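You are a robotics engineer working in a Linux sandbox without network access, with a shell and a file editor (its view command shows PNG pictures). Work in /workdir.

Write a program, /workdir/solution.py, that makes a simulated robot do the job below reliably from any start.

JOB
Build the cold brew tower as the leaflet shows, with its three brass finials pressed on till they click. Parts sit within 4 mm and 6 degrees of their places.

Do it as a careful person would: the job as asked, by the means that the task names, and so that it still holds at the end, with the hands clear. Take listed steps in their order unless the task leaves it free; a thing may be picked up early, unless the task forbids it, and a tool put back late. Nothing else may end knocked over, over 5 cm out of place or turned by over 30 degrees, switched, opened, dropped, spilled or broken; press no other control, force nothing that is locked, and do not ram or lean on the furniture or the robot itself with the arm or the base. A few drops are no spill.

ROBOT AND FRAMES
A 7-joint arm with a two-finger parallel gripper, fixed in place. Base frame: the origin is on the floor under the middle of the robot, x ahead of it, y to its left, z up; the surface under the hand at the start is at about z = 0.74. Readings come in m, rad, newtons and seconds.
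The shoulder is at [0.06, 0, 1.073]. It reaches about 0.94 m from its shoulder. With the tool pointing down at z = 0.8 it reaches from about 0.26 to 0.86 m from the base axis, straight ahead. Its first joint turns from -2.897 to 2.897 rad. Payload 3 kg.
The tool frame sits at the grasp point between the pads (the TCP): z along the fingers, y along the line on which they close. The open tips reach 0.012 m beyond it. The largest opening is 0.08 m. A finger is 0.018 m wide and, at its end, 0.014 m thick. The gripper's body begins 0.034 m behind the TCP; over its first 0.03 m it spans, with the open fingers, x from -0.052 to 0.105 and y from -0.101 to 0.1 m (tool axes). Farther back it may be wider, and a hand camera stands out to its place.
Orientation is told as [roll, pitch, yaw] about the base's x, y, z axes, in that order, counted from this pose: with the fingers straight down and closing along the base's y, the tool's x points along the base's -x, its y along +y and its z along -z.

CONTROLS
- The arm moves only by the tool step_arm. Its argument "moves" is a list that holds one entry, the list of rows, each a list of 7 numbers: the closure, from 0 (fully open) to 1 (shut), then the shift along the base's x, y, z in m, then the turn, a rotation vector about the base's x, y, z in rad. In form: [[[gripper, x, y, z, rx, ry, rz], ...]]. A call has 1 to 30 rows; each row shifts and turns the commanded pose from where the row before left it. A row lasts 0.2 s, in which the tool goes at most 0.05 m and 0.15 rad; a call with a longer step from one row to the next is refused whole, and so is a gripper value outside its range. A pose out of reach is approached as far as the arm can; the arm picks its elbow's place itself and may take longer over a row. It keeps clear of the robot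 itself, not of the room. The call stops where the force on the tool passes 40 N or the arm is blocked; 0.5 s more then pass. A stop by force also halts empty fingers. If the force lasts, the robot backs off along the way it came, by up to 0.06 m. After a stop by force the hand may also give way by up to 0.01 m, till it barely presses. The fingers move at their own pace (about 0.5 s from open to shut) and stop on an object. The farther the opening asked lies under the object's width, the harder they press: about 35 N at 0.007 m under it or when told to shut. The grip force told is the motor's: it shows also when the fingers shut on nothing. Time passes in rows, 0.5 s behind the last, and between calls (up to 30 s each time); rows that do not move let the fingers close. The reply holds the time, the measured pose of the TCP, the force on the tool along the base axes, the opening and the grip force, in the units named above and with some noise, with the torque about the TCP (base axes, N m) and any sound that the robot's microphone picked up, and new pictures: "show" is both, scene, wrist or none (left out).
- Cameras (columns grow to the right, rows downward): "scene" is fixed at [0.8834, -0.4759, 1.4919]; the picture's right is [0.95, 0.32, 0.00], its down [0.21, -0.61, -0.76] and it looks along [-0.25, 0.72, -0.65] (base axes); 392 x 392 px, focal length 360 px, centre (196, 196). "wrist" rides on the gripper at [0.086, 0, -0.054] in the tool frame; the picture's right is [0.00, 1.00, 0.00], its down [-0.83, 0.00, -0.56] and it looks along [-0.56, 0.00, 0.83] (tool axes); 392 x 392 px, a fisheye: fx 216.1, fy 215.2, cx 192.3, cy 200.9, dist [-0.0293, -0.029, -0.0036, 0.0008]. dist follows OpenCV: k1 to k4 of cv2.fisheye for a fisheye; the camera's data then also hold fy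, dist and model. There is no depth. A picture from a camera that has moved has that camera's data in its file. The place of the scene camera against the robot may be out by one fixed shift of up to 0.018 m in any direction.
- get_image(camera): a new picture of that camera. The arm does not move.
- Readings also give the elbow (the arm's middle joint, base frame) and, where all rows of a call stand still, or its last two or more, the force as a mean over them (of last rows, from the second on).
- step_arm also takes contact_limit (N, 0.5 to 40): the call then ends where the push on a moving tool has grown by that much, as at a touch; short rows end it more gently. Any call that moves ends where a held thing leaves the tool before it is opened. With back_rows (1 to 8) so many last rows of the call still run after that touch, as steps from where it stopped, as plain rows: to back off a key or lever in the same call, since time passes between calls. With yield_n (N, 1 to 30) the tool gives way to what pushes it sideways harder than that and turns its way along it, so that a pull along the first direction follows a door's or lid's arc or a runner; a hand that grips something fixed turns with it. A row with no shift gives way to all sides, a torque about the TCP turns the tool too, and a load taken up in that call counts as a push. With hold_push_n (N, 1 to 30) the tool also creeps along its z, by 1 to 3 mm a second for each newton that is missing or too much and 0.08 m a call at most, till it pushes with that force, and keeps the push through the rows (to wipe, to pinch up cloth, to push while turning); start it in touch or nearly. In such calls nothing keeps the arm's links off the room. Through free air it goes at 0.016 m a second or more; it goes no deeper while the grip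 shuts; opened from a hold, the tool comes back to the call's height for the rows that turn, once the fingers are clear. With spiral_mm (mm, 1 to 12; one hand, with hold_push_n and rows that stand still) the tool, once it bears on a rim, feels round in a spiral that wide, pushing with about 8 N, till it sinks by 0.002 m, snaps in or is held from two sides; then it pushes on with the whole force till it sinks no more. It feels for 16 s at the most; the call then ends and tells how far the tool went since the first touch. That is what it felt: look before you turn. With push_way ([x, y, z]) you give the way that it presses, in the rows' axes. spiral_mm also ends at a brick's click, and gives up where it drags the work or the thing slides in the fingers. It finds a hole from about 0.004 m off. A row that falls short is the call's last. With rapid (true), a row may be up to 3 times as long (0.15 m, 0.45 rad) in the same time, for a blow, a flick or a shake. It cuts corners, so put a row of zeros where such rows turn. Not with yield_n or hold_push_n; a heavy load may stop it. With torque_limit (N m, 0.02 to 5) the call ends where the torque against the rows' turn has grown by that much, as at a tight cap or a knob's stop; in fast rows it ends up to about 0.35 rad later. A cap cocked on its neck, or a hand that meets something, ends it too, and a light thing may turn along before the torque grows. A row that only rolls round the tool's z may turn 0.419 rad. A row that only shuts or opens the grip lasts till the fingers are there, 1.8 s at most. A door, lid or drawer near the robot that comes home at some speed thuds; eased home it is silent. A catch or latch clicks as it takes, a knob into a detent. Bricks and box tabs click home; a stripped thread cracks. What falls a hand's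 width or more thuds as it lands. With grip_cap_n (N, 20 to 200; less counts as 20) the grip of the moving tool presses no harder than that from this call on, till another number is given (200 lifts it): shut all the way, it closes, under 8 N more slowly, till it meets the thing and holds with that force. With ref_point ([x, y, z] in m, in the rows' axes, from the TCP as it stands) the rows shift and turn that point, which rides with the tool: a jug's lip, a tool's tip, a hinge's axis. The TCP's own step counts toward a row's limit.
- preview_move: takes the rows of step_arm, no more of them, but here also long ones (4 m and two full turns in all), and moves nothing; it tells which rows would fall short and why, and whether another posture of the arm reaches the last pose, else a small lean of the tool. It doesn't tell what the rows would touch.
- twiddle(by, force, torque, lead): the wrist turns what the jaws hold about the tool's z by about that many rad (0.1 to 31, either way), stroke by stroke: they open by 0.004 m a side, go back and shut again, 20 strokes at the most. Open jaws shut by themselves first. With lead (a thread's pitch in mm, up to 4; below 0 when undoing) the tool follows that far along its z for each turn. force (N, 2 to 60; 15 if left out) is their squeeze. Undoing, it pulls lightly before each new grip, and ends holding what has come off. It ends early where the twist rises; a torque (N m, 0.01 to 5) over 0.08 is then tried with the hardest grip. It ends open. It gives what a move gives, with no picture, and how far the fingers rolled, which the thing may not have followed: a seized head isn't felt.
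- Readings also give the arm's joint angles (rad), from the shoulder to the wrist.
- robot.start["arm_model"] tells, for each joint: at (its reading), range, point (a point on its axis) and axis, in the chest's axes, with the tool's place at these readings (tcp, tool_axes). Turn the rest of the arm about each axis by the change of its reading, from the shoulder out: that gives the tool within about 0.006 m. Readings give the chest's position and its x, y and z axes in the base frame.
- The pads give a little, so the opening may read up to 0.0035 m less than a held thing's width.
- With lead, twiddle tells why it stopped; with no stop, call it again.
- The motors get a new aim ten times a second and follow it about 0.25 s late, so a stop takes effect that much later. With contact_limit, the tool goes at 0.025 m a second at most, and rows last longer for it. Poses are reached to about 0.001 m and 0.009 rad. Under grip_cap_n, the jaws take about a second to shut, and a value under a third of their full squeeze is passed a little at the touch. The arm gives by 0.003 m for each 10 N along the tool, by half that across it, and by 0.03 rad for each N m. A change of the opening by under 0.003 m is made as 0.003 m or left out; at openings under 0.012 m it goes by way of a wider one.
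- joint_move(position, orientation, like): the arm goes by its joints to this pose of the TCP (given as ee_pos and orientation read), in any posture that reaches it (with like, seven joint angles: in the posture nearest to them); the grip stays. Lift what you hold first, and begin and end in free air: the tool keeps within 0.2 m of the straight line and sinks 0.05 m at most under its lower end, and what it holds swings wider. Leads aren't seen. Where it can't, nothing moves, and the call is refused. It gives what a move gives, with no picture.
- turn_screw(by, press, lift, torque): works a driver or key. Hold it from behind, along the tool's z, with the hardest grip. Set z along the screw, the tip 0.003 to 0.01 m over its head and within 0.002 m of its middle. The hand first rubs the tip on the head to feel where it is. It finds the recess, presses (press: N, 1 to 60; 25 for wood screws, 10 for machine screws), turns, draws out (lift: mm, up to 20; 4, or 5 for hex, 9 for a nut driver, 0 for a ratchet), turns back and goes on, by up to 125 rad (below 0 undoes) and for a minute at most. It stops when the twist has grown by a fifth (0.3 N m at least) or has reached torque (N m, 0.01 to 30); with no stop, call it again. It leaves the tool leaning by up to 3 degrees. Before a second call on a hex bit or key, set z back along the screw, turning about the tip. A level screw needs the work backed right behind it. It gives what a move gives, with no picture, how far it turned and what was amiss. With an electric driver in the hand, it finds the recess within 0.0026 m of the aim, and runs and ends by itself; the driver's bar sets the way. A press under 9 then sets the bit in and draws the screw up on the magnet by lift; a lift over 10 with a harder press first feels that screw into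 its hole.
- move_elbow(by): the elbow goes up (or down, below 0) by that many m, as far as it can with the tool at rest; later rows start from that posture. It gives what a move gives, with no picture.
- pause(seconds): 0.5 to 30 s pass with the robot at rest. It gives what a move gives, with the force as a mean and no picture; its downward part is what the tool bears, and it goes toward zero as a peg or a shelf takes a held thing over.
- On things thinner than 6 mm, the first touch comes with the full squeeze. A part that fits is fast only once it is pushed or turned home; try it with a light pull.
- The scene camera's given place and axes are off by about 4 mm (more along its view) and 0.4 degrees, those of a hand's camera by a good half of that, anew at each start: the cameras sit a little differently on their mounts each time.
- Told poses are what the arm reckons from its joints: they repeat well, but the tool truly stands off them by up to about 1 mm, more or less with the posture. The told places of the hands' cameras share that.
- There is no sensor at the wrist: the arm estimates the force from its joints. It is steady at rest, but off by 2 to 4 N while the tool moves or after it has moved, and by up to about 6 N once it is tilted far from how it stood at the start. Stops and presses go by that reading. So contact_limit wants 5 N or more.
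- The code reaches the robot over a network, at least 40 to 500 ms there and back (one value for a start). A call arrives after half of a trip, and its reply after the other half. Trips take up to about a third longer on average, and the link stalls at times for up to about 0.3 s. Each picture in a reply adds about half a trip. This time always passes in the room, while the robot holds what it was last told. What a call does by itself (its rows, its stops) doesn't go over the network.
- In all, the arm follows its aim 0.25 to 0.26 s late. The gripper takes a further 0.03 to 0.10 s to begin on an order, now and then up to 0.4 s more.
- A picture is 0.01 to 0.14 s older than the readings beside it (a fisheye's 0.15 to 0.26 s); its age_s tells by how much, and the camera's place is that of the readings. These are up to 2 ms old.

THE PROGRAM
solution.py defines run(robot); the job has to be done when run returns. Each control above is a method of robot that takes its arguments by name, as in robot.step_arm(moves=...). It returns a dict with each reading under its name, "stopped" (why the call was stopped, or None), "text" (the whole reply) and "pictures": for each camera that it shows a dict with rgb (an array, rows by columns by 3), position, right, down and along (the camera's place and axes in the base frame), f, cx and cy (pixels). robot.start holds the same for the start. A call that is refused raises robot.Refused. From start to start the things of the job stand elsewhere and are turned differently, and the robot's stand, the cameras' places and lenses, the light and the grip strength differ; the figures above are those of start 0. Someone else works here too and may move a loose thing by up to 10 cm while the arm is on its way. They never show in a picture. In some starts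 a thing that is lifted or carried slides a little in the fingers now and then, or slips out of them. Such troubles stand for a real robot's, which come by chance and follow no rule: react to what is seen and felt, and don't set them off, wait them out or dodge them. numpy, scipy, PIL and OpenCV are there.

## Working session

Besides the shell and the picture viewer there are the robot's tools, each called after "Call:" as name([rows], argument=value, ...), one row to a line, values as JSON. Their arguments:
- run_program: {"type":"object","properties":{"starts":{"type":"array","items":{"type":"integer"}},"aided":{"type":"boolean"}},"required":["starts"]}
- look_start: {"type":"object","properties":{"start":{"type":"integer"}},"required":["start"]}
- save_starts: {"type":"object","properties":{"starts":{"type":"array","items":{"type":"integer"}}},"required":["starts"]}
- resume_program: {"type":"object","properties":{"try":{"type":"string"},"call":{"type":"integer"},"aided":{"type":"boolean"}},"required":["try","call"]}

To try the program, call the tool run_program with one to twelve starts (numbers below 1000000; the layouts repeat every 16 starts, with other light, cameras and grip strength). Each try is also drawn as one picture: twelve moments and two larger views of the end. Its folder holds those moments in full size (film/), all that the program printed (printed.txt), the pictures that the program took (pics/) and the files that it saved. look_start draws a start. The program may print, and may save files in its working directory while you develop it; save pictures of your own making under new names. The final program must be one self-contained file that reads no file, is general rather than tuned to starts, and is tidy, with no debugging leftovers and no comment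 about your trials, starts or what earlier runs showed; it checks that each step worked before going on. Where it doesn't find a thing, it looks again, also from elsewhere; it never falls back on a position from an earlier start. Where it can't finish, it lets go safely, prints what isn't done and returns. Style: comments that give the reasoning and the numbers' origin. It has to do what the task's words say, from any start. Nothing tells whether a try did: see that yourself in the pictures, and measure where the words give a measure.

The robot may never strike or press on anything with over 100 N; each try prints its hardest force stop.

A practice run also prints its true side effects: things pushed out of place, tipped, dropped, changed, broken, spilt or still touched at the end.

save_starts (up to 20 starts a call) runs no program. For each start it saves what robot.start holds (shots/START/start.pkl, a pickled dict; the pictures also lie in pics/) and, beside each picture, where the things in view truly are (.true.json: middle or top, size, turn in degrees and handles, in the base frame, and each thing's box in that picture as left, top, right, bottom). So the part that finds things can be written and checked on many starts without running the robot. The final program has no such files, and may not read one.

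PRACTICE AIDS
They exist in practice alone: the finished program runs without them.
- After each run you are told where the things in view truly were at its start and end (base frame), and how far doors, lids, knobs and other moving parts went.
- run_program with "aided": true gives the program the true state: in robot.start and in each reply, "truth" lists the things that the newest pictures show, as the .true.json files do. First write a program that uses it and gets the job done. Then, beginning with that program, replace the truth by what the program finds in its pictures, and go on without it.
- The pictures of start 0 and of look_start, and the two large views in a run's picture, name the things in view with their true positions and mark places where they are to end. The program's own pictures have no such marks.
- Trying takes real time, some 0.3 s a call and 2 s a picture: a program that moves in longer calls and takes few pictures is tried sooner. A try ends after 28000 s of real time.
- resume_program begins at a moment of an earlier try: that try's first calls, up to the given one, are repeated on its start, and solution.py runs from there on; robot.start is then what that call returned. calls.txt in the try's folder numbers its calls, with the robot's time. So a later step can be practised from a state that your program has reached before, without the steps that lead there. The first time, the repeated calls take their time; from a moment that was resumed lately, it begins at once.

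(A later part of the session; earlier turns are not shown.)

Call:
run_program(starts=[220,223,225,227,228,229,230,231,232,233,234,235], aided=true)

```text
start 220: the program ran to its end; ended at 1287 s after 584 calls; force stops 0; side effects: none; picture: runs/044_start220/film.png
truly, at the start (base frame, m): round tower base middle [0.524, 0.312, 0.753], turned -48.0 degrees; long walnut post middle [0.498, 0.722, 0.829], turned -50.0 degrees; short beech post middle [0.476, 0.671, 0.825], turned -50.0 degrees; long walnut post middle [0.53, 0.684, 0.829], turned -50.0 degrees; short beech post middle [0.508, 0.633, 0.825], turned -50.0 degrees; long walnut post middle [0.563, 0.646, 0.829], turned -50.0 degrees; short beech post middle [0.54, 0.595, 0.825], turned -50.0 degrees; three-armed shelf middle [0.423, 0.53, 0.746], turned 147.0 degrees; three-armed shelf middle [0.245, 0.454, 0.746], turned -145.0 degrees; cork coaster middle [0.438, 0.118, 0.748], turned -53.0 degrees; straight glass carafe middle [0.578, 0.15, 0.776], turned -52.0 degrees; white drip lid middle [0.37, 0.24, 0.748], turned 165.0 degrees; short grounds glass middle [0.725, -0.139, 0.768], turned 60.0 degrees; stemmed steel filter middle [0.698, 0.246, 0.78], turned 72.0 degrees; red shower lid middle [0.738, 0.007, 0.748], turned 63.0 degrees; tall water glass middle [0.558, 0.0, 0.777], turned 48.0 degrees
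truly, at the end (base frame, m): round tower base middle [0.524, 0.312, 0.753], turned -48.0 degrees; long walnut post middle [0.459, 0.333, 0.831], turned -69.0 degrees; short beech post middle [0.459, 0.333, 0.959], turned -65.0 degrees; long walnut post middle [0.575, 0.357, 0.831], turned -101.0 degrees; short beech post middle [0.537, 0.246, 0.959], turned -90.0 degrees; long walnut post middle [0.538, 0.246, 0.831], turned -105.0 degrees; short beech post middle [0.575, 0.357, 0.959], turned -76.0 degrees; three-armed shelf middle [0.508, 0.318, 1.004], turned 72.0 degrees; three-armed shelf middle [0.528, 0.296, 0.892], turned -168.0 degrees; cork coaster middle [0.525, 0.313, 0.77], turned -27.0 degrees; straight glass carafe middle [0.525, 0.312, 0.81], turned -5.0 degrees; white drip lid middle [0.525, 0.312, 0.848], turned 170.0 degrees; short grounds glass middle [0.524, 0.312, 0.906], turned 106.0 degrees; stemmed steel filter middle [0.524, 0.312, 0.923], turned 178.0 degrees; red shower lid middle [0.523, 0.312, 0.936], turned 97.0 degrees; tall water glass middle [0.524, 0.312, 1.027], turned 82.0 degrees
The tower is built.
built 21 clicks 3

start 223: the program ran to its end; ended at 1412 s after 619 calls; force stops 0; side effects: none; picture: runs/044_start223/film.png
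truly, at the start (base frame, m): round tower base middle [0.438, 0.368, 0.753], turned -45.0 degrees; long walnut post middle [0.413, 0.79, 0.829], turned -79.0 degrees; short beech post middle [0.369, 0.755, 0.825], turned -79.0 degrees; long walnut post middle [0.423, 0.74, 0.829], turned -79.0 degrees; short beech post middle [0.378, 0.706, 0.825], turned -79.0 degrees; long walnut post middle [0.432, 0.691, 0.829], turned -79.0 degrees; short beech post middle [0.388, 0.657, 0.825], turned -79.0 degrees; three-armed shelf middle [0.195, 0.401, 0.746], turned -58.0 degrees; three-armed shelf middle [0.108, 0.684, 0.746], turned 11.0 degrees; cork coaster middle [0.59, 0.011, 0.748], turned -46.0 degrees; straight glass carafe middle [0.56, 0.468, 0.776], turned -23.0 degrees; white drip lid middle [0.751, 0.291, 0.748], turned -126.0 degrees; short grounds glass middle [0.602, 0.131, 0.768], turned 50.0 degrees; stemmed steel filter middle [0.675, 0.319, 0.78], turned -37.0 degrees; red shower lid middle [0.752, 0.096, 0.748], turned -62.0 degrees; tall water glass middle [0.8, 0.206, 0.777], turned 69.0 degrees
truly, at the end (base frame, m): round tower base middle [0.438, 0.368, 0.753], turned -45.0 degrees; long walnut post middle [0.372, 0.385, 0.831], turned -74.0 degrees; short beech post middle [0.373, 0.385, 0.959], turned -96.0 degrees; long walnut post middle [0.486, 0.416, 0.831], turned -99.0 degrees; short beech post middle [0.456, 0.302, 0.959], turned -107.0 degrees; long walnut post middle [0.456, 0.302, 0.831], turned -104.0 degrees; short beech post middle [0.486, 0.415, 0.959], turned -99.0 degrees; three-armed shelf middle [0.45, 0.38, 0.892], turned -45.0 degrees; three-armed shelf middle [0.45, 0.379, 1.004], turned -45.0 degrees; cork coaster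 middle [0.439, 0.368, 0.77], turned -31.0 degrees; straight glass carafe middle [0.438, 0.368, 0.81], turned -39.0 degrees; white drip lid middle [0.438, 0.368, 0.848], turned -22.0 degrees; short grounds glass middle [0.439, 0.368, 0.906], turned 78.0 degrees; stemmed steel filter middle [0.439, 0.368, 0.923], turned -20.0 degrees; red shower lid middle [0.44, 0.368, 0.936], turned -32.0 degrees; tall water glass middle [0.438, 0.367, 1.027], turned 98.0 degrees
The tower is built.
built 21 clicks 3

start 225: the program ran to its end; ended at 1583 s after 629 calls; force stops 0; side effects: none; picture: runs/044_start225/film.png
truly, at the start (base frame, m): round tower base middle [0.545, 0.288, 0.753], turned -135.0 degrees; long walnut post middle [0.368, 0.665, 0.829], turned -7.0 degrees; short beech post middle [0.387, 0.612, 0.825], turned -7.0 degrees; long walnut post middle [0.418, 0.659, 0.829], turned -7.0 degrees; short beech post middle [0.436, 0.606, 0.825], turned -7.0 degrees; long walnut post middle [0.467, 0.652, 0.829], turned -7.0 degrees; short beech post middle [0.486, 0.6, 0.825], turned -7.0 degrees; three-armed shelf middle [0.308, 0.355, 0.746], turned -22.0 degrees; three-armed shelf middle [0.127, 0.516, 0.746], turned 93.0 degrees; cork coaster middle [0.42, 0.11, 0.748], turned -54.0 degrees; straight glass carafe middle [0.437, 0.204, 0.776], turned -40.0 degrees; white drip lid middle [0.739, -0.136, 0.748], turned -124.0 degrees; short grounds glass middle [0.536, 0.046, 0.768], turned 60.0 degrees; stemmed steel filter middle [0.787, 0.171, 0.78], turned 58.0 degrees; red shower lid middle [0.682, 0.018, 0.748], turned -52.0 degrees; tall water glass middle [0.706, 0.409, 0.777], turned -105.0 degrees
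truly, at the end (base frame, m): round tower base middle [0.546, 0.288, 0.753], turned -135.0 degrees; long walnut post middle [0.48, 0.27, 0.831], turned -46.0 degrees; short beech post middle [0.48, 0.27, 0.959], turned -45.0 degrees; long walnut post middle [0.563, 0.353, 0.831], turned -3.0 degrees; short beech post middle [0.564, 0.353, 0.959], turned -10.0 degrees; long walnut post middle [0.593, 0.239, 0.831], turned -8.0 degrees; short beech post middle [0.594, 0.239, 0.959], turned -54.0 degrees; three-armed shelf middle [0.55, 0.304, 0.892], turned -15.0 degrees; three-armed shelf middle [0.55, 0.304, 1.004], turned -15.0 degrees; cork coaster middle [0.545, 0.287, 0.77], turned 75.0 degrees; straight glass carafe middle [0.545, 0.286, 0.81], turned 8.0 degrees; white drip lid middle [0.545, 0.284, 0.848], turned -36.0 degrees; short grounds glass middle [0.545, 0.287, 0.906], turned 85.0 degrees; stemmed steel filter middle [0.545, 0.287, 0.923], turned 75.0 degrees; red shower lid middle [0.545, 0.287, 0.936], turned -25.0 degrees; tall water glass middle [0.546, 0.288, 1.027], turned -105.0 degrees
The tower is built.
built 21 clicks 3

start 227: the program ran to its end; ended at 1325 s after 601 calls; force stops 0; side effects: none; picture: runs/044_start227/film.png
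truly, at the start (base frame, m): round tower base middle [0.575, 0.424, 0.753], turned 51.0 degrees; long walnut post middle [0.34, 0.65, 0.829], turned -23.0 degrees; short beech post middle [0.343, 0.594, 0.825], turned -23.0 degrees; long walnut post middle [0.386, 0.63, 0.829], turned -23.0 degrees; short beech post middle [0.389, 0.575, 0.825], turned -23.0 degrees; long walnut post middle [0.432, 0.611, 0.829], turned -23.0 degrees; short beech post middle [0.435, 0.555, 0.825], turned -23.0 degrees; three-armed shelf middle [0.31, 0.388, 0.746], turned 49.0 degrees; three-armed shelf middle [0.128, 0.513, 0.746], turned -13.0 degrees; cork coaster middle [0.651, -0.117, 0.748], turned -78.0 degrees; straight glass carafe middle [0.665, 0.0, 0.776], turned -168.0 degrees; white drip lid middle [0.537, 0.036, 0.748], turned -150.0 degrees; short grounds glass middle [0.686, 0.092, 0.768], turned -45.0 degrees; stemmed steel filter middle [0.61, 0.116, 0.78], turned 12.0 degrees; red shower lid middle [0.355, 0.202, 0.748], turned -132.0 degrees; tall water glass middle [0.729, 0.167, 0.777], turned 69.0 degrees
truly, at the end (base frame, m): round tower base middle [0.575, 0.424, 0.753], turned 51.0 degrees; long walnut post middle [0.522, 0.466, 0.831], turned -45.0 degrees; short beech post middle [0.522, 0.466, 0.959], turned -43.0 degrees; long walnut post middle [0.638, 0.448, 0.831], turned 2.0 degrees; short beech post middle [0.638, 0.448, 0.959], turned -6.0 degrees; long walnut post middle [0.564, 0.356, 0.831], turned -6.0 degrees; short beech post middle [0.564, 0.357, 0.959], turned -24.0 degrees; three-armed shelf middle [0.562, 0.435, 0.892], turned 51.0 degrees; three-armed shelf middle [0.591, 0.43, 1.004], turned -69.0 degrees; cork coaster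 middle [0.575, 0.424, 0.77], turned -56.0 degrees; straight glass carafe middle [0.576, 0.424, 0.81], turned -146.0 degrees; short grounds glass middle [0.575, 0.424, 0.906], turned -23.0 degrees; stemmed steel filter middle [0.575, 0.424, 0.923], turned 41.0 degrees; red shower lid middle [0.576, 0.425, 0.936], turned -128.0 degrees; tall water glass middle [0.576, 0.424, 1.027], turned 84.0 degrees; brass valve needle middle [0.575, 0.424, 1.047], turned 4.0 degrees
The tower is built.
built 21 clicks 3

start 228: the program ran to its end; ended at 1478 s after 586 calls; force stops 0; side effects: none; picture: runs/044_start228/film.png
truly, at the start (base frame, m): round tower base middle [0.47, 0.373, 0.753], turned -131.0 degrees; long walnut post middle [0.366, 0.75, 0.829], turned -13.0 degrees; short beech post middle [0.379, 0.696, 0.825], turned -13.0 degrees; long walnut post middle [0.415, 0.739, 0.829], turned -13.0 degrees; short beech post middle [0.427, 0.684, 0.825], turned -13.0 degrees; long walnut post middle [0.463, 0.727, 0.829], turned -13.0 degrees; short beech post middle [0.476, 0.673, 0.825], turned -13.0 degrees; three-armed shelf middle [0.272, 0.495, 0.746], turned -2.0 degrees; three-armed shelf middle [0.133, 0.664, 0.746], turned 77.0 degrees; cork coaster middle [0.661, 0.091, 0.748], turned 8.0 degrees; straight glass carafe middle [0.608, 0.513, 0.776], turned -131.0 degrees; white drip lid middle [0.455, 0.059, 0.748], turned 11.0 degrees; short grounds glass middle [0.517, 0.195, 0.768], turned 8.0 degrees; stemmed steel filter middle [0.607, 0.286, 0.78], turned 140.0 degrees; red shower lid middle [0.562, 0.023, 0.748], turned 174.0 degrees; tall water glass middle [0.58, 0.618, 0.777], turned 153.0 degrees
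truly, at the end (base frame, m): round tower base middle [0.47, 0.373, 0.753], turned -131.0 degrees; long walnut post middle [0.521, 0.328, 0.831], turned -16.0 degrees; short beech post middle [0.483, 0.44, 0.959], turned -23.0 degrees; short beech post middle [0.521, 0.328, 0.959], turned -17.0 degrees; long walnut post middle [0.405, 0.351, 0.831], turned -29.0 degrees; short beech post middle [0.405, 0.351, 0.959], turned -26.0 degrees; three-armed shelf middle [0.473, 0.39, 0.892], turned -11.0 degrees; three-armed shelf middle [0.454, 0.368, 1.004], turned 109.0 degrees; cork coaster middle [0.471, 0.373, 0.77], turned 104.0 degrees; straight glass carafe middle [0.471, 0.372, 0.81], turned -104.0 degrees; white drip lid middle [0.471, 0.373, 0.848], turned 83.0 degrees; short grounds glass middle [0.47, 0.373, 0.906], turned 27.0 degrees; stemmed steel filter middle [0.47, 0.373, 0.923], turned -155.0 degrees; red shower lid middle [0.47, 0.373, 0.936], turned -147.0 degrees; tall water glass middle [0.47, 0.373, 1.027], turned -165.0 degrees; brass valve needle middle [0.47, 0.373, 1.047], turned -29.0 degrees
The tower is built.
built 21 clicks 3

start 229: the program ran to its end; ended at 1324 s after 609 calls; force stops 0; side effects: none; picture: runs/044_start229/film.png
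truly, at the start (base frame, m): round tower base middle [0.368, 0.438, 0.753], turned -45.0 degrees; long walnut post middle [0.265, 0.773, 0.829], turned -25.0 degrees; short beech post middle [0.266, 0.717, 0.825], turned -25.0 degrees; long walnut post middle [0.31, 0.752, 0.829], turned -25.0 degrees; short beech post middle [0.311, 0.696, 0.825], turned -25.0 degrees; long walnut post middle [0.355, 0.73, 0.829], turned -25.0 degrees; short beech post middle [0.356, 0.674, 0.825], turned -25.0 degrees; three-armed shelf middle [0.183, 0.596, 0.746], turned -48.0 degrees; three-armed shelf middle [0.028, 0.785, 0.746], turned 24.0 degrees; cork coaster middle [0.662, 0.22, 0.748], turned -155.0 degrees; straight glass carafe middle [0.434, 0.193, 0.776], turned 148.0 degrees; white drip lid middle [0.469, 0.068, 0.748], turned 34.0 degrees; short grounds glass middle [0.709, 0.088, 0.768], turned -139.0 degrees; stemmed steel filter middle [0.475, 0.356, 0.78], turned 142.0 degrees; red shower lid middle [0.576, 0.122, 0.748], turned -130.0 degrees; tall water glass middle [0.49, 0.534, 0.777], turned 104.0 degrees
truly, at the end (base frame, m): round tower base middle [0.368, 0.438, 0.753], turned -45.0 degrees; long walnut post middle [0.302, 0.456, 0.831], turned -38.0 degrees; short beech post middle [0.385, 0.373, 0.959], turned -91.0 degrees; long walnut post middle [0.415, 0.486, 0.831], turned -73.0 degrees; short beech post middle [0.416, 0.486, 0.959], turned -82.0 degrees; long walnut post middle [0.385, 0.373, 0.831], turned 6.0 degrees; short beech post middle [0.302, 0.456, 0.959], turned -30.0 degrees; three-armed shelf middle [0.38, 0.45, 0.892], turned -46.0 degrees; three-armed shelf middle [0.351, 0.443, 1.004], turned 75.0 degrees; cork coaster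 middle [0.368, 0.439, 0.77], turned -148.0 degrees; straight glass carafe middle [0.368, 0.438, 0.81], turned 168.0 degrees; white drip lid middle [0.367, 0.438, 0.848], turned 61.0 degrees; short grounds glass middle [0.368, 0.438, 0.906], turned -92.0 degrees; stemmed steel filter middle [0.367, 0.438, 0.923], turned 77.0 degrees; red shower lid middle [0.368, 0.438, 0.936], turned -86.0 degrees; tall water glass middle [0.368, 0.439, 1.027], turned 109.0 degrees
The tower is built.
built 21 clicks 3

start 230: the program ran to its end; ended at 1638 s after 746 calls; force stops 0; side effects: none; picture: runs/044_start230/film.png
truly, at the start (base frame, m): round tower base middle [0.509, 0.368, 0.753], turned -45.0 degrees; long walnut post middle [0.445, 0.761, 0.829], turned -73.0 degrees; short beech post middle [0.404, 0.723, 0.825], turned -73.0 degrees; long walnut post middle [0.459, 0.713, 0.829], turned -73.0 degrees; short beech post middle [0.419, 0.675, 0.825], turned -73.0 degrees; long walnut post middle [0.474, 0.665, 0.829], turned -73.0 degrees; short beech post middle [0.433, 0.627, 0.825], turned -73.0 degrees; three-armed shelf middle [0.331, 0.489, 0.746], turned -44.0 degrees; three-armed shelf middle [0.2, 0.639, 0.746], turned -17.0 degrees; cork coaster middle [0.687, 0.392, 0.748], turned 67.0 degrees; straight glass carafe middle [0.701, 0.234, 0.776], turned 151.0 degrees; white drip lid middle [0.668, 0.158, 0.748], turned 141.0 degrees; short grounds glass middle [0.773, 0.325, 0.768], turned 60.0 degrees; stemmed steel filter middle [0.578, 0.039, 0.78], turned 95.0 degrees; red shower lid middle [0.808, 0.028, 0.748], turned 79.0 degrees; tall water glass middle [0.555, 0.184, 0.777], turned -75.0 degrees
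truly, at the end (base frame, m): round tower base middle [0.509, 0.368, 0.753], turned -45.0 degrees; long walnut post middle [0.443, 0.386, 0.831], turned -92.0 degrees; short beech post middle [0.443, 0.386, 0.959], turned -94.0 degrees; long walnut post middle [0.557, 0.416, 0.831], turned -101.0 degrees; short beech post middle [0.556, 0.416, 0.959], turned -96.0 degrees; long walnut post middle [0.526, 0.302, 0.831], turned -102.0 degrees; short beech post middle [0.526, 0.303, 0.959], turned -88.0 degrees; three-armed shelf middle [0.52, 0.381, 0.892], turned -45.0 degrees; three-armed shelf middle [0.52, 0.381, 1.004], turned -45.0 degrees; cork coaster middle [0.509, 0.368, 0.77], turned 62.0 degrees; straight glass carafe middle [0.51, 0.369, 0.81], turned 177.0 degrees; white drip lid middle [0.509, 0.368, 0.848], turned 163.0 degrees; short grounds glass middle [0.509, 0.368, 0.906], turned 73.0 degrees; stemmed steel filter middle [0.509, 0.367, 0.923], turned 129.0 degrees; red shower lid middle [0.509, 0.368, 0.936], turned 116.0 degrees; tall water glass middle [0.508, 0.37, 1.027], turned -86.0 degrees
needle: the needle does not come to rest in its place
The tower is built.
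built 21 clicks 3

start 231: the program ran to its end; ended at 1424 s after 627 calls; force stops 0; side effects: none; picture: runs/044_start231/film.png
truly, at the start (base frame, m): round tower base middle [0.523, 0.316, 0.753], turned -45.0 degrees; long walnut post middle [0.551, 0.702, 0.829], turned -64.0 degrees; short beech post middle [0.517, 0.657, 0.825], turned -64.0 degrees; long walnut post middle [0.573, 0.657, 0.829], turned -64.0 degrees; short beech post middle [0.539, 0.612, 0.825], turned -64.0 degrees; long walnut post middle [0.595, 0.612, 0.829], turned -64.0 degrees; short beech post middle [0.561, 0.567, 0.825], turned -64.0 degrees; three-armed shelf middle [0.343, 0.408, 0.746], turned -142.0 degrees; three-armed shelf middle [0.201, 0.56, 0.746], turned 15.0 degrees; cork coaster middle [0.389, 0.238, 0.748], turned -23.0 degrees; straight glass carafe middle [0.593, -0.079, 0.776], turned 58.0 degrees; white drip lid middle [0.616, 0.164, 0.748], turned 173.0 degrees; short grounds glass middle [0.867, 0.08, 0.768], turned -23.0 degrees; stemmed steel filter middle [0.708, 0.107, 0.78], turned -122.0 degrees; red shower lid middle [0.704, -0.132, 0.748], turned -46.0 degrees; tall water glass middle [0.627, 0.029, 0.777], turned 176.0 degrees
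truly, at the end (base frame, m): round tower base middle [0.523, 0.316, 0.753], turned -45.0 degrees; long walnut post middle [0.457, 0.333, 0.831], turned -79.0 degrees; short beech post middle [0.457, 0.332, 0.959], turned -79.0 degrees; long walnut post middle [0.571, 0.364, 0.831], turned -101.0 degrees; short beech post middle [0.571, 0.364, 0.959], turned -100.0 degrees; long walnut post middle [0.541, 0.25, 0.831], turned -106.0 degrees; short beech post middle [0.541, 0.249, 0.959], turned -81.0 degrees; three-armed shelf middle [0.528, 0.299, 0.892], turned -165.0 degrees; three-armed shelf middle [0.535, 0.328, 1.004], turned -44.0 degrees; cork coaster middle [0.523, 0.317, 0.77], turned -12.0 degrees; straight glass carafe middle [0.524, 0.317, 0.81], turned 83.0 degrees; short grounds glass middle [0.523, 0.316, 0.906], turned 6.0 degrees; stemmed steel filter middle [0.523, 0.316, 0.923], turned -97.0 degrees; red shower lid middle [0.523, 0.316, 0.936], turned -1.0 degrees; tall water glass middle [0.523, 0.315, 1.027], turned -153.0 degrees; brass valve needle middle [0.523, 0.315, 1.047], turned -65.0 degrees
The tower is built.
built 21 clicks 3

start 232: the program ran to its end; ended at 1847 s after 765 calls; force stops 0; side effects: none; picture: runs/044_start232/film.png
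truly, at the start (base frame, m): round tower base middle [0.656, 0.293, 0.753], turned 49.0 degrees; long walnut post middle [0.483, 0.6, 0.829], turned -27.0 degrees; short beech post middle [0.482, 0.544, 0.825], turned -27.0 degrees; long walnut post middle [0.527, 0.577, 0.829], turned -27.0 degrees; short beech post middle [0.527, 0.522, 0.825], turned -27.0 degrees; long walnut post middle [0.572, 0.555, 0.829], turned -27.0 degrees; short beech post middle [0.571, 0.499, 0.825], turned -27.0 degrees; three-armed shelf middle [0.381, 0.314, 0.746], turned -14.0 degrees; three-armed shelf middle [0.171, 0.446, 0.746], turned 65.0 degrees; cork coaster middle [0.596, 0.136, 0.748], turned -61.0 degrees; straight glass carafe middle [0.673, 0.071, 0.776], turned -69.0 degrees; white drip lid middle [0.712, 0.0, 0.748], turned 43.0 degrees; short grounds glass middle [0.781, -0.099, 0.768], turned 18.0 degrees; stemmed steel filter middle [0.59, 0.008, 0.78], turned 93.0 degrees; red shower lid middle [0.638, -0.081, 0.748], turned -32.0 degrees; tall water glass middle [0.778, 0.171, 0.777], turned -79.0 degrees
truly, at the end (base frame, m): round tower base middle [0.656, 0.293, 0.753], turned 49.0 degrees; long walnut post middle [0.605, 0.338, 0.831], turned -50.0 degrees; short beech post middle [0.605, 0.337, 0.959], turned -47.0 degrees; long walnut post middle [0.721, 0.315, 0.831], turned -12.0 degrees; short beech post middle [0.721, 0.315, 0.959], turned -20.0 degrees; long walnut post middle [0.643, 0.226, 0.831], turned -13.0 degrees; short beech post middle [0.643, 0.226, 0.959], turned 149.0 degrees; three-armed shelf middle [0.672, 0.299, 0.892], turned -71.0 degrees; three-armed shelf middle [0.673, 0.298, 1.004], turned -71.0 degrees; cork coaster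 middle [0.657, 0.294, 0.77], turned -45.0 degrees; straight glass carafe middle [0.657, 0.294, 0.81], turned -55.0 degrees; short grounds glass middle [0.657, 0.294, 0.906], turned 52.0 degrees; stemmed steel filter middle [0.657, 0.294, 0.923], turned 119.0 degrees; red shower lid middle [0.658, 0.294, 0.936], turned 2.0 degrees; tall water glass middle [0.656, 0.292, 1.027], turned -66.0 degrees; brass valve needle middle [0.656, 0.291, 1.047], turned -10.0 degrees
blue lid: out of reach, approached as far as the arm can
blue lid: out of reach, approached as far as the arm can
blue lid: out of reach, approached as far as the arm can
blue lid: out of reach, approached as far as the arm can
blue lid: out of reach, approached as far as the arm can
blue lid: out of reach, approached as far as the arm can
The tower is built.
built 21 clicks 3

start 233: the program ran to its end; ended at 1346 s after 595 calls; force stops 0; side effects: none; picture: runs/044_start233/film.png
truly, at the start (base frame, m): round tower base middle [0.648, 0.294, 0.753], turned -46.0 degrees; long walnut post middle [0.503, 0.686, 0.829], turned -49.0 degrees; short beech post middle [0.482, 0.634, 0.825], turned -49.0 degrees; long walnut post middle [0.536, 0.649, 0.829], turned -49.0 degrees; short beech post middle [0.515, 0.597, 0.825], turned -49.0 degrees; long walnut post middle [0.569, 0.611, 0.829], turned -49.0 degrees; short beech post middle [0.548, 0.559, 0.825], turned -49.0 degrees; three-armed shelf middle [0.452, 0.424, 0.746], turned -29.0 degrees; three-armed shelf middle [0.326, 0.603, 0.746], turned 46.0 degrees; cork coaster middle [0.706, 0.105, 0.748], turned -52.0 degrees; straight glass carafe middle [0.804, 0.122, 0.776], turned 74.0 degrees; white drip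 lid middle [0.521, 0.185, 0.748], turned -110.0 degrees; short grounds glass middle [0.769, 0.012, 0.768], turned -68.0 degrees; stemmed steel filter middle [0.85, 0.225, 0.78], turned -71.0 degrees; red shower lid middle [0.81, -0.101, 0.748], turned -107.0 degrees; tall water glass middle [0.906, 0.001, 0.777], turned 18.0 degrees
truly, at the end (base frame, m): round tower base middle [0.648, 0.294, 0.753], turned -46.0 degrees; long walnut post middle [0.582, 0.313, 0.831], turned -75.0 degrees; short beech post middle [0.665, 0.228, 0.959], turned -7.0 degrees; long walnut post middle [0.697, 0.341, 0.831], turned -104.0 degrees; short beech post middle [0.582, 0.313, 0.959], turned -70.0 degrees; long walnut post middle [0.664, 0.228, 0.831], turned -108.0 degrees; short beech post middle [0.697, 0.341, 0.959], turned -109.0 degrees; three-armed shelf middle [0.661, 0.306, 0.892], turned -46.0 degrees; three-armed shelf middle [0.631, 0.299, 1.004], turned 74.0 degrees; cork coaster middle [0.649, 0.294, 0.77], turned -6.0 degrees; straight glass carafe middle [0.649, 0.294, 0.81], turned 110.0 degrees; short grounds glass middle [0.649, 0.294, 0.906], turned -42.0 degrees; stemmed steel filter middle [0.648, 0.294, 0.923], turned -79.0 degrees; red shower lid middle [0.649, 0.295, 0.936], turned -73.0 degrees; tall water glass middle [0.648, 0.294, 1.027], turned 44.0 degrees; brass valve needle middle [0.648, 0.294, 1.047], turned -70.0 degrees
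The tower is built.
built 21 clicks 3

start 234: the program ran to its end; ended at 1253 s after 554 calls; force stops 0; side effects: none; picture: runs/044_start234/film.png
truly, at the start (base frame, m): round tower base middle [0.522, 0.32, 0.753], turned -43.0 degrees; long walnut post middle [0.556, 0.676, 0.829], turned -69.0 degrees; short beech post middle [0.519, 0.634, 0.825], turned -69.0 degrees; long walnut post middle [0.574, 0.629, 0.829], turned -69.0 degrees; short beech post middle [0.537, 0.588, 0.825], turned -69.0 degrees; long walnut post middle [0.592, 0.582, 0.829], turned -69.0 degrees; short beech post middle [0.555, 0.541, 0.825], turned -69.0 degrees; three-armed shelf middle [0.346, 0.423, 0.746], turned -36.0 degrees; three-armed shelf middle [0.127, 0.53, 0.746], turned 123.0 degrees; cork coaster middle [0.557, -0.054, 0.748], turned -173.0 degrees; straight glass carafe middle [0.639, 0.184, 0.776], turned -37.0 degrees; white drip lid middle [0.368, 0.144, 0.748], turned -76.0 degrees; short grounds glass middle [0.479, 0.131, 0.768], turned -115.0 degrees; stemmed steel filter middle [0.638, -0.008, 0.78], turned 34.0 degrees; red shower lid middle [0.768, 0.222, 0.748], turned -113.0 degrees; tall water glass middle [0.688, 0.075, 0.777], turned 141.0 degrees
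truly, at the end (base frame, m): round tower base middle [0.522, 0.32, 0.753], turned -43.0 degrees; long walnut post middle [0.456, 0.335, 0.831], turned -82.0 degrees; short beech post middle [0.541, 0.254, 0.959], turned -99.0 degrees; long walnut post middle [0.568, 0.369, 0.831], turned -93.0 degrees; short beech post middle [0.456, 0.336, 0.959], turned -80.0 degrees; long walnut post middle [0.541, 0.255, 0.831], turned -109.0 degrees; short beech post middle [0.569, 0.369, 0.959], turned -101.0 degrees; three-armed shelf middle [0.534, 0.332, 0.892], turned -44.0 degrees; three-armed shelf middle [0.505, 0.324, 1.004], turned 77.0 degrees; cork coaster middle [0.523, 0.321, 0.77], turned -119.0 degrees; straight glass carafe middle [0.522, 0.32, 0.81], turned 24.0 degrees; white drip lid middle [0.522, 0.319, 0.848], turned -52.0 degrees; short grounds glass middle [0.523, 0.32, 0.906], turned -97.0 degrees; stemmed steel filter middle [0.522, 0.32, 0.923], turned 69.0 degrees; red shower lid middle [0.522, 0.32, 0.936], turned -96.0 degrees; tall water glass middle [0.521, 0.32, 1.027], turned 169.0 degrees
The tower is built.
built 21 clicks 3

start 235: the program ran to its end; ended at 1374 s after 620 calls; force stops 0; side effects: none; picture: runs/044_start235/film.png
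truly, at the start (base frame, m): round tower base middle [0.574, 0.276, 0.753], turned -49.0 degrees; long walnut post middle [0.453, 0.641, 0.829], turned -52.0 degrees; short beech post middle [0.429, 0.59, 0.825], turned -52.0 degrees; long walnut post middle [0.484, 0.601, 0.829], turned -52.0 degrees; short beech post middle [0.46, 0.551, 0.825], turned -52.0 degrees; long walnut post middle [0.515, 0.562, 0.829], turned -52.0 degrees; short beech post middle [0.491, 0.512, 0.825], turned -52.0 degrees; three-armed shelf middle [0.629, 0.68, 0.746], turned -9.0 degrees; three-armed shelf middle [0.315, 0.435, 0.746], turned 129.0 degrees; cork coaster middle [0.721, -0.061, 0.748], turned -39.0 degrees; straight glass carafe middle [0.944, -0.031, 0.776], turned 25.0 degrees; white drip lid middle [0.775, -0.155, 0.748], turned -121.0 degrees; short grounds glass middle [0.848, 0.105, 0.768], turned -135.0 degrees; stemmed steel filter middle [0.782, 0.039, 0.78], turned -86.0 degrees; red shower lid middle [0.864, -0.126, 0.748], turned 165.0 degrees; tall water glass middle [0.767, 0.192, 0.777], turned 106.0 degrees
truly, at the end (base frame, m): round tower base middle [0.574, 0.276, 0.753], turned -49.0 degrees; long walnut post middle [0.51, 0.298, 0.831], turned -77.0 degrees; short beech post middle [0.587, 0.209, 0.959], turned -118.0 degrees; long walnut post middle [0.587, 0.209, 0.831], turned -115.0 degrees; short beech post middle [0.626, 0.32, 0.959], turned -105.0 degrees; long walnut post middle [0.626, 0.32, 0.831], turned -83.0 degrees; short beech post middle [0.51, 0.298, 0.959], turned -68.0 degrees; three-armed shelf middle [0.578, 0.259, 1.004], turned -169.0 degrees; three-armed shelf middle [0.558, 0.281, 0.892], turned 71.0 degrees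; cork coaster middle [0.574, 0.276, 0.77], turned 8.0 degrees; straight glass carafe middle [0.574, 0.276, 0.81], turned 160.0 degrees; white drip lid middle [0.574, 0.275, 0.848], turned -66.0 degrees; short grounds glass middle [0.575, 0.276, 0.906], turned -115.0 degrees; stemmed steel filter middle [0.574, 0.275, 0.923], turned -61.0 degrees; red shower lid middle [0.574, 0.275, 0.936], turned -158.0 degrees; tall water glass middle [0.574, 0.276, 1.027], turned 159.0 degrees
The tower is built.
built 21 clicks 3
```

```bash
cd /workdir && awk '/=== needle/,0' runs/044_start232/notes.txt | cut -c1-220 | head -120
```

```text
 1422 === needle (call 550)
 1422 plan needle r 0.77 twist 0.00 pitch 0.00 lower 0.00
 1429   locate needle        sup 0.78 d [0.8 1.7 0.1] [0. 0. 0.]
 1431   locate needle        sup 0.77 d [0.1 0.  0.1] [0. 0. 0.]
 1437 gripped needle 0.0096 27.0 servo 0.7
 1437   ref    needle        sup 0.57 d [0.4 1.1 0.5] [0. 0. 0.]
 1440   !! DROP needle 1 [0.616 0.533 0.884] None 0.0
 1444   !! the held thing left the tool {} [ 0.8   0.83 -0.06  1.02  0.04  1.29 -0.02]
PRINT needle: the needle slipped out of the fingers
 1449   rated 41/0.82(0.620 0.539 0.799 y-0.00 l0.00) 26/0.57(0.620 0.539 0.817 y0.00 l0.00) 16/0.49(0.518 0.601 0.769 y2.66 l1.58) 16/0.49(0.527 0.502 0.770 y2.67 l1.57)
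 1449 again needle [0.62  0.539 0.799] lean 0.00 sup 0.82
 1456   rated 47/0.61(0.619 0.539 0.799 y-0.00 l0.00) 30/0.52(0.631 0.552 0.793 y-0.00 l0.00) 26/0.55(0.538 0.593 0.765 y2.66 l1.58) 10/0.00(0.616 0.533 0.817 y0.00 l0.00)
 1456 again close needle [0.619 0.539 0.799] lean 0.00 yaw -0.00 sup 0.61 T post [0.605, 0.338, 0.831] 0
 1456   locate needle        sup 0.59 d [ 0.  -0.2  0. ] [0. 0. 0.]
 1456   locate needle        sup 0.43 d [-0.1  0.1  0.1] [0. 0. 0.]
 1456 plan needle r 0.78 twist 0.00 pitch 0.00 lower 0.00
 1461   locate needle        sup 0.52 d [ 0.2 -0.3  0. ] [0. 0. 0.]
 1464   locate needle        sup 0.54 d [0. 0. 0.] [0. 0. 0.]
 1469 gripped needle 0.0096 27.2 servo 0.2
 1469   ref    needle        sup 0.63 d [-0.   0.6  0.1] [0. 0. 0.]
 1483   hand   needle        sup 0.00 d [ 0.   0.9 -0. ] [0. 0. 0.] pts [2, 2, 1, -3]
 1483   hover  water glass   sup 0.52 d [ 0.3 -0.1  0.4] [0. 0. 0.]
 1486 miss [-0.147  0.066 73.518] servo 0.2
 1489 down  [ 0.612  0.442 26.817] [-0.8, -1.9, -1.0]
 1490   hand   needle        sup 0.00 d [-0. -0.  0.] [0. 0. 0.] pts [2, 1, -1, -4]
 1490   hover  water glass   sup 0.60 d [-0.2  0.   0.7] [0. 0. 0.]
 1494 miss [-0.197  0.165 18.222] servo 1.0 0.3
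 1497 down stopped in row 8:  [-0.555  0.087 13.622] [0.4, -1.2, -0.3]
 1499   !! pushed [ 0.06   0.343 13.521] [-0.3, -1.6, 9.0]
 1500   hand   needle        sup 0.00 d [-0.   0.1  0. ] [0. 0. 0.] pts [2, 2, 0, -5]
 1500   !! peck needle 13.5216
 1505   hand   needle        sup 0.00 d [-0.   0.3  0. ] [0. 0. 0.] pts [2, 2, 2, -5]
 1505   hover  water glass   sup 0.55 d [-0.1  0.1  0.6] [0. 0. 0.]
 1508 miss [-0.028  0.031 18.422] servo 0.9 0.0
 1511 down stopped in row 8:  [-0.206 -0.408 13.722] [0.2, -1.0, -0.8]
 1513   !! pushed [ 0.43  -0.191 13.522] [-0.5, -1.3, 10.1]
 1514   hand   needle        sup 0.00 d [-0.   0.1  0. ] [0. 0. 0.] pts [2, 2, 0, -5]
 1514   !! peck needle 13.5223
 1519   hand   needle        sup 0.00 d [-0.  -0.2  0. ] [0. 0. 0.] pts [2, 2, 0, -2]
 1519   hover  water glass   sup 0.58 d [0.2 0.  0.6] [0. 0. 0.]
 1522 miss [-0.124  0.006 18.317] servo 0.5 0.1
 1525 down stopped in row 8:  [ 2.627  1.105 13.217] [0.2, -2.9, -0.5]
 1528   !! pushed [ 3.106  1.344 13.017] [-0.3, -3.1, 10.5]
 1529   hand   needle        sup 0.00 d [ 0.   0.1 -0. ] [0. 0. 0.] pts [1, 1, -1, -5]
 1529   !! peck needle 13.0173
 1533   hand   needle        sup 0.00 d [-0.  -0.2  0. ] [0. 0. 0.] pts [3, 3, 0, -4]
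 1533   hover  water glass   sup 0.56 d [-0.2 -0.1  0.6] [0. 0. 0.]
 1537 miss [ 0.085 -0.083 18.12 ] servo 0.4 0.1
 1539 down stopped in row 8:  [-2.307 -1.405 13.72 ] [0.1, -1.2, -0.3]
 1542   !! pushed [-1.791 -1.251 13.62 ] [-0.7, -1.4, 9.2]
 1543   hand   needle        sup 0.00 d [0.  0.2 0. ] [0. 0. 0.] pts [1, 1, -2, -6]
 1543   !! peck needle 13.6197
 1547   hand   needle        sup 0.00 d [ 0.  -0.3  0. ] [0. 0. 0.] pts [1, 1, -1, -3]
 1547   hover  water glass   sup 0.58 d [ 0.1 -0.3  0.5] [0. 0. 0.]
 1553 miss [ 0.227  0.253 18.82 ] servo 0.8 0.4 0.3
 1557 down stopped in row 16: [ 5.621  2.857 -0.081] [0.6, -1.8, -0.6]
 1558   hand   needle        sup 0.00 d [ 0.   0.2 -0. ] [0. 0. 0.] pts [3, 3, 0, -3]
 1564   placed needle        sup 0.55 d [-0.  -0.5 -0.1] [ 0. -0.  0.]
 1564   free   needle        sup 0.70 d [ 0.  -0.3  1.3] [ 5. 45.  0.]
 1564 === blue lid (call 614)
 1564 plan blue lid r 0.77 twist -1.05 pitch 0.17 lower 0.00
 1574   locate blue lid      sup 0.58 d [-0.2  0.9 -0.3] [0. 0. 0.]
 1577   locate blue lid      sup 0.59 d [ 0.9 -0.5 -0.8] [0. 0. 0.]
 1582 gripped blue lid 0.0568 27.1 servo 1.5 0.3
 1582   ref    blue lid      sup 0.60 d [-0.3  0.2  0.2] [ 0. -2. -0.]
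 1597   hand   blue lid      sup 0.00 d [-0.   0.9  0. ] [0. 0. 0.] pts [66, 66, 63, 59]
 1597   hover  water glass   sup 0.49 d [-0.6  0.2  0.3] [0. 0. 0.]
 1597   rod    needle        sup 0.63 d [-0.   0.1 -0. ] [-2. -1.  0.]
 1601 miss [ 0.073  0.145 44.298] servo 0.9 0.2
 1603 down stopped in row 8:  [ 6.055  2.999 39.198] [-1.0, -1.5, -0.7]
 1604   hand   blue lid      sup 0.00 d [2.3 0.1 0.2] [  -0. -114.    0.] pts [26, 28, 23, 52]
 1604 SLID blue lid hand [-2.287  0.141 -0.561] [26, 28, 23, 52]
 1604   !! peck blue lid 39.7542
 1607   hand   blue lid      sup 0.00 d [-0.  0. -0.] [0. 0. 0.] pts [27, 61, 24, 53]
 1607   hover  water glass   sup 0.50 d [-0.9 -0.1  0.6] [0. 0. 0.]
 1607   rod    needle        sup 0.49 d [-0. -0. -0.] [-7. -5. -0.]
 1611 miss [-0.369 -0.379 44.751] servo 0.7 0.5
 1614 down stopped in row 8:  [ 5.749  2.985 40.051] [-0.2, -2.5, 0.7]
 1615   hand   blue lid      sup 0.00 d [ 0.  -0.3  0. ] [0. 0. 0.] pts [28, 61, 25, 55]
 1615   !! peck blue lid 40.0513
 1618   hand   blue lid      sup 0.00 d [-0.   0.1 -0. ] [0. 0. 0.] pts [27, 57, 24, 50]
 1618   hover  water glass   sup 0.45 d [0.5 0.1 0.3] [0. 0. 0.]
 1618   rod    needle        sup 0.54 d [ 0.  0. -0.] [-1.  3. -0.]
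 1620 miss [-0.059  0.161 44.151] servo 0.2
 1623 down stopped in row 7:  [ 7.755  3.157 39.551] [-0.4, -2.7, 0.3]
 1624   hand   blue lid      sup 0.00 d [ 1.   0.1 -0.3] [  0. -36.  -0.] pts [23, 49, 21, 54]
 1624 SLID blue lid hand [-1.054  0.143 -0.013] [23, 49, 21, 54]
 1624   !! peck blue lid 39.1594
 1627   hand   blue lid      sup 0.00 d [-0.  0.  0.] [0. 0. 0.] pts [26, 56, 24, 50]
 1627   hover  water glass   sup 0.49 d [-0.2 -0.3  0.3] [0. 0. 0.]
 1627   rod    needle        sup 0.51 d [-0.   0.1  0. ] [10. -3. -0.]
 1630 miss [-0.467 -0.147 44.46 ] servo 1.0 0.5
 1633 down stopped in row 7:  [ 5.176  1.482 40.06 ] [-0.4, -2.0, 0.4]
 1634   hand   blue lid      sup 0.00 d [0. 0. 0.] [0. 0. 0.] pts [22, 57, 20, 51]
 1634   !! peck blue lid 40.0605
 1637   hand   blue lid      sup 0.00 d [ 0.  -0.2  0. ] [0. 0. 0.] pts [24, 58, 19, 51]
 1637   hover  water glass   sup 0.48 d [-0.1 -0.2  0.2] [0. 0. 0.]
 1637   rod    needle        sup 0.46 d [ 0.  -0.1 -0. ] [0. 1. 0.]
 1640 miss [ 0.21   0.437 44.053] servo 0.5
 1642 down stopped in row 7:  [ 7.113  4.631 39.552] [0.7, -2.7, 0.7]
 1643   hand   blue lid      sup 0.00 d [ 0.   0.5 -0. ] [0. 0. 0.] pts [27, 57, 23, 51]
 1643   !! peck blue lid 39.5505
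 1646   hand   blue lid      sup 0.00 d [-0.  -0.4 -0. ] [0. 0. 0.] pts [23, 58, 20, 52]
 1646   hover  water glass   sup 0.46 d [0.4 0.4 0.3] [0. 0. 0.]
 1646   rod    needle        sup 0.51 d [ 0.   0.1 -0. ] [-3.  4.  0.]
 1648 miss [-0.366  0.327 44.657] servo 0.5
 1651 down stopped in row 8:  [ 5.928  2.64  39.855] [0.4, -2.4, 1.1]
 1652   hand   blue lid      sup 0.00 d [-0.  -0.4 -0. ] [0. 0. 0.] pts [23, 57, 21, 50]
 1652   !! peck blue lid 39.8547
 1655   hand   blue lid      sup 0.00 d [-0.   0.2  0. ] [0. 0. 0.] pts [24, 58, 21, 53]
 1655   hover  water glass   sup 0.51 d [-0.2 -0.3  0.4] [0. 0. 0.]
 1655   rod    needle        sup 0.42 d [-0.  -0.1 -0. ] [ 7. -3. -0.]
 1658 miss [ 0.293  0.309 43.656] servo 0.4
 1660 down stopped in row 7:  [ 6.009  3.147 39.856] [0.5, -2.9, -0.4]
 1661   hand   blue lid      sup 0.00 d [-0.   0.1  0. ] [0. 0. 0.] pts [23, 55, 20, 52]
 1661   !! peck blue lid 39.7563
 1664   hand   blue lid      sup 0.00 d [-0.  0.  0.] [0. 0. 0.] pts [24, 60, 21, 53]
 1664   hover  water glass   sup 0.47 d [-0.2  0.3  0.1] [0. 0. 0.]
 1664   rod    needle        sup 0.43 d [-0.  -0.1 -0. ] [ 7. -2.  0.]
 1669 miss [ 0.248  0.491 43.555] servo 0.8 0.7 0.6
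```

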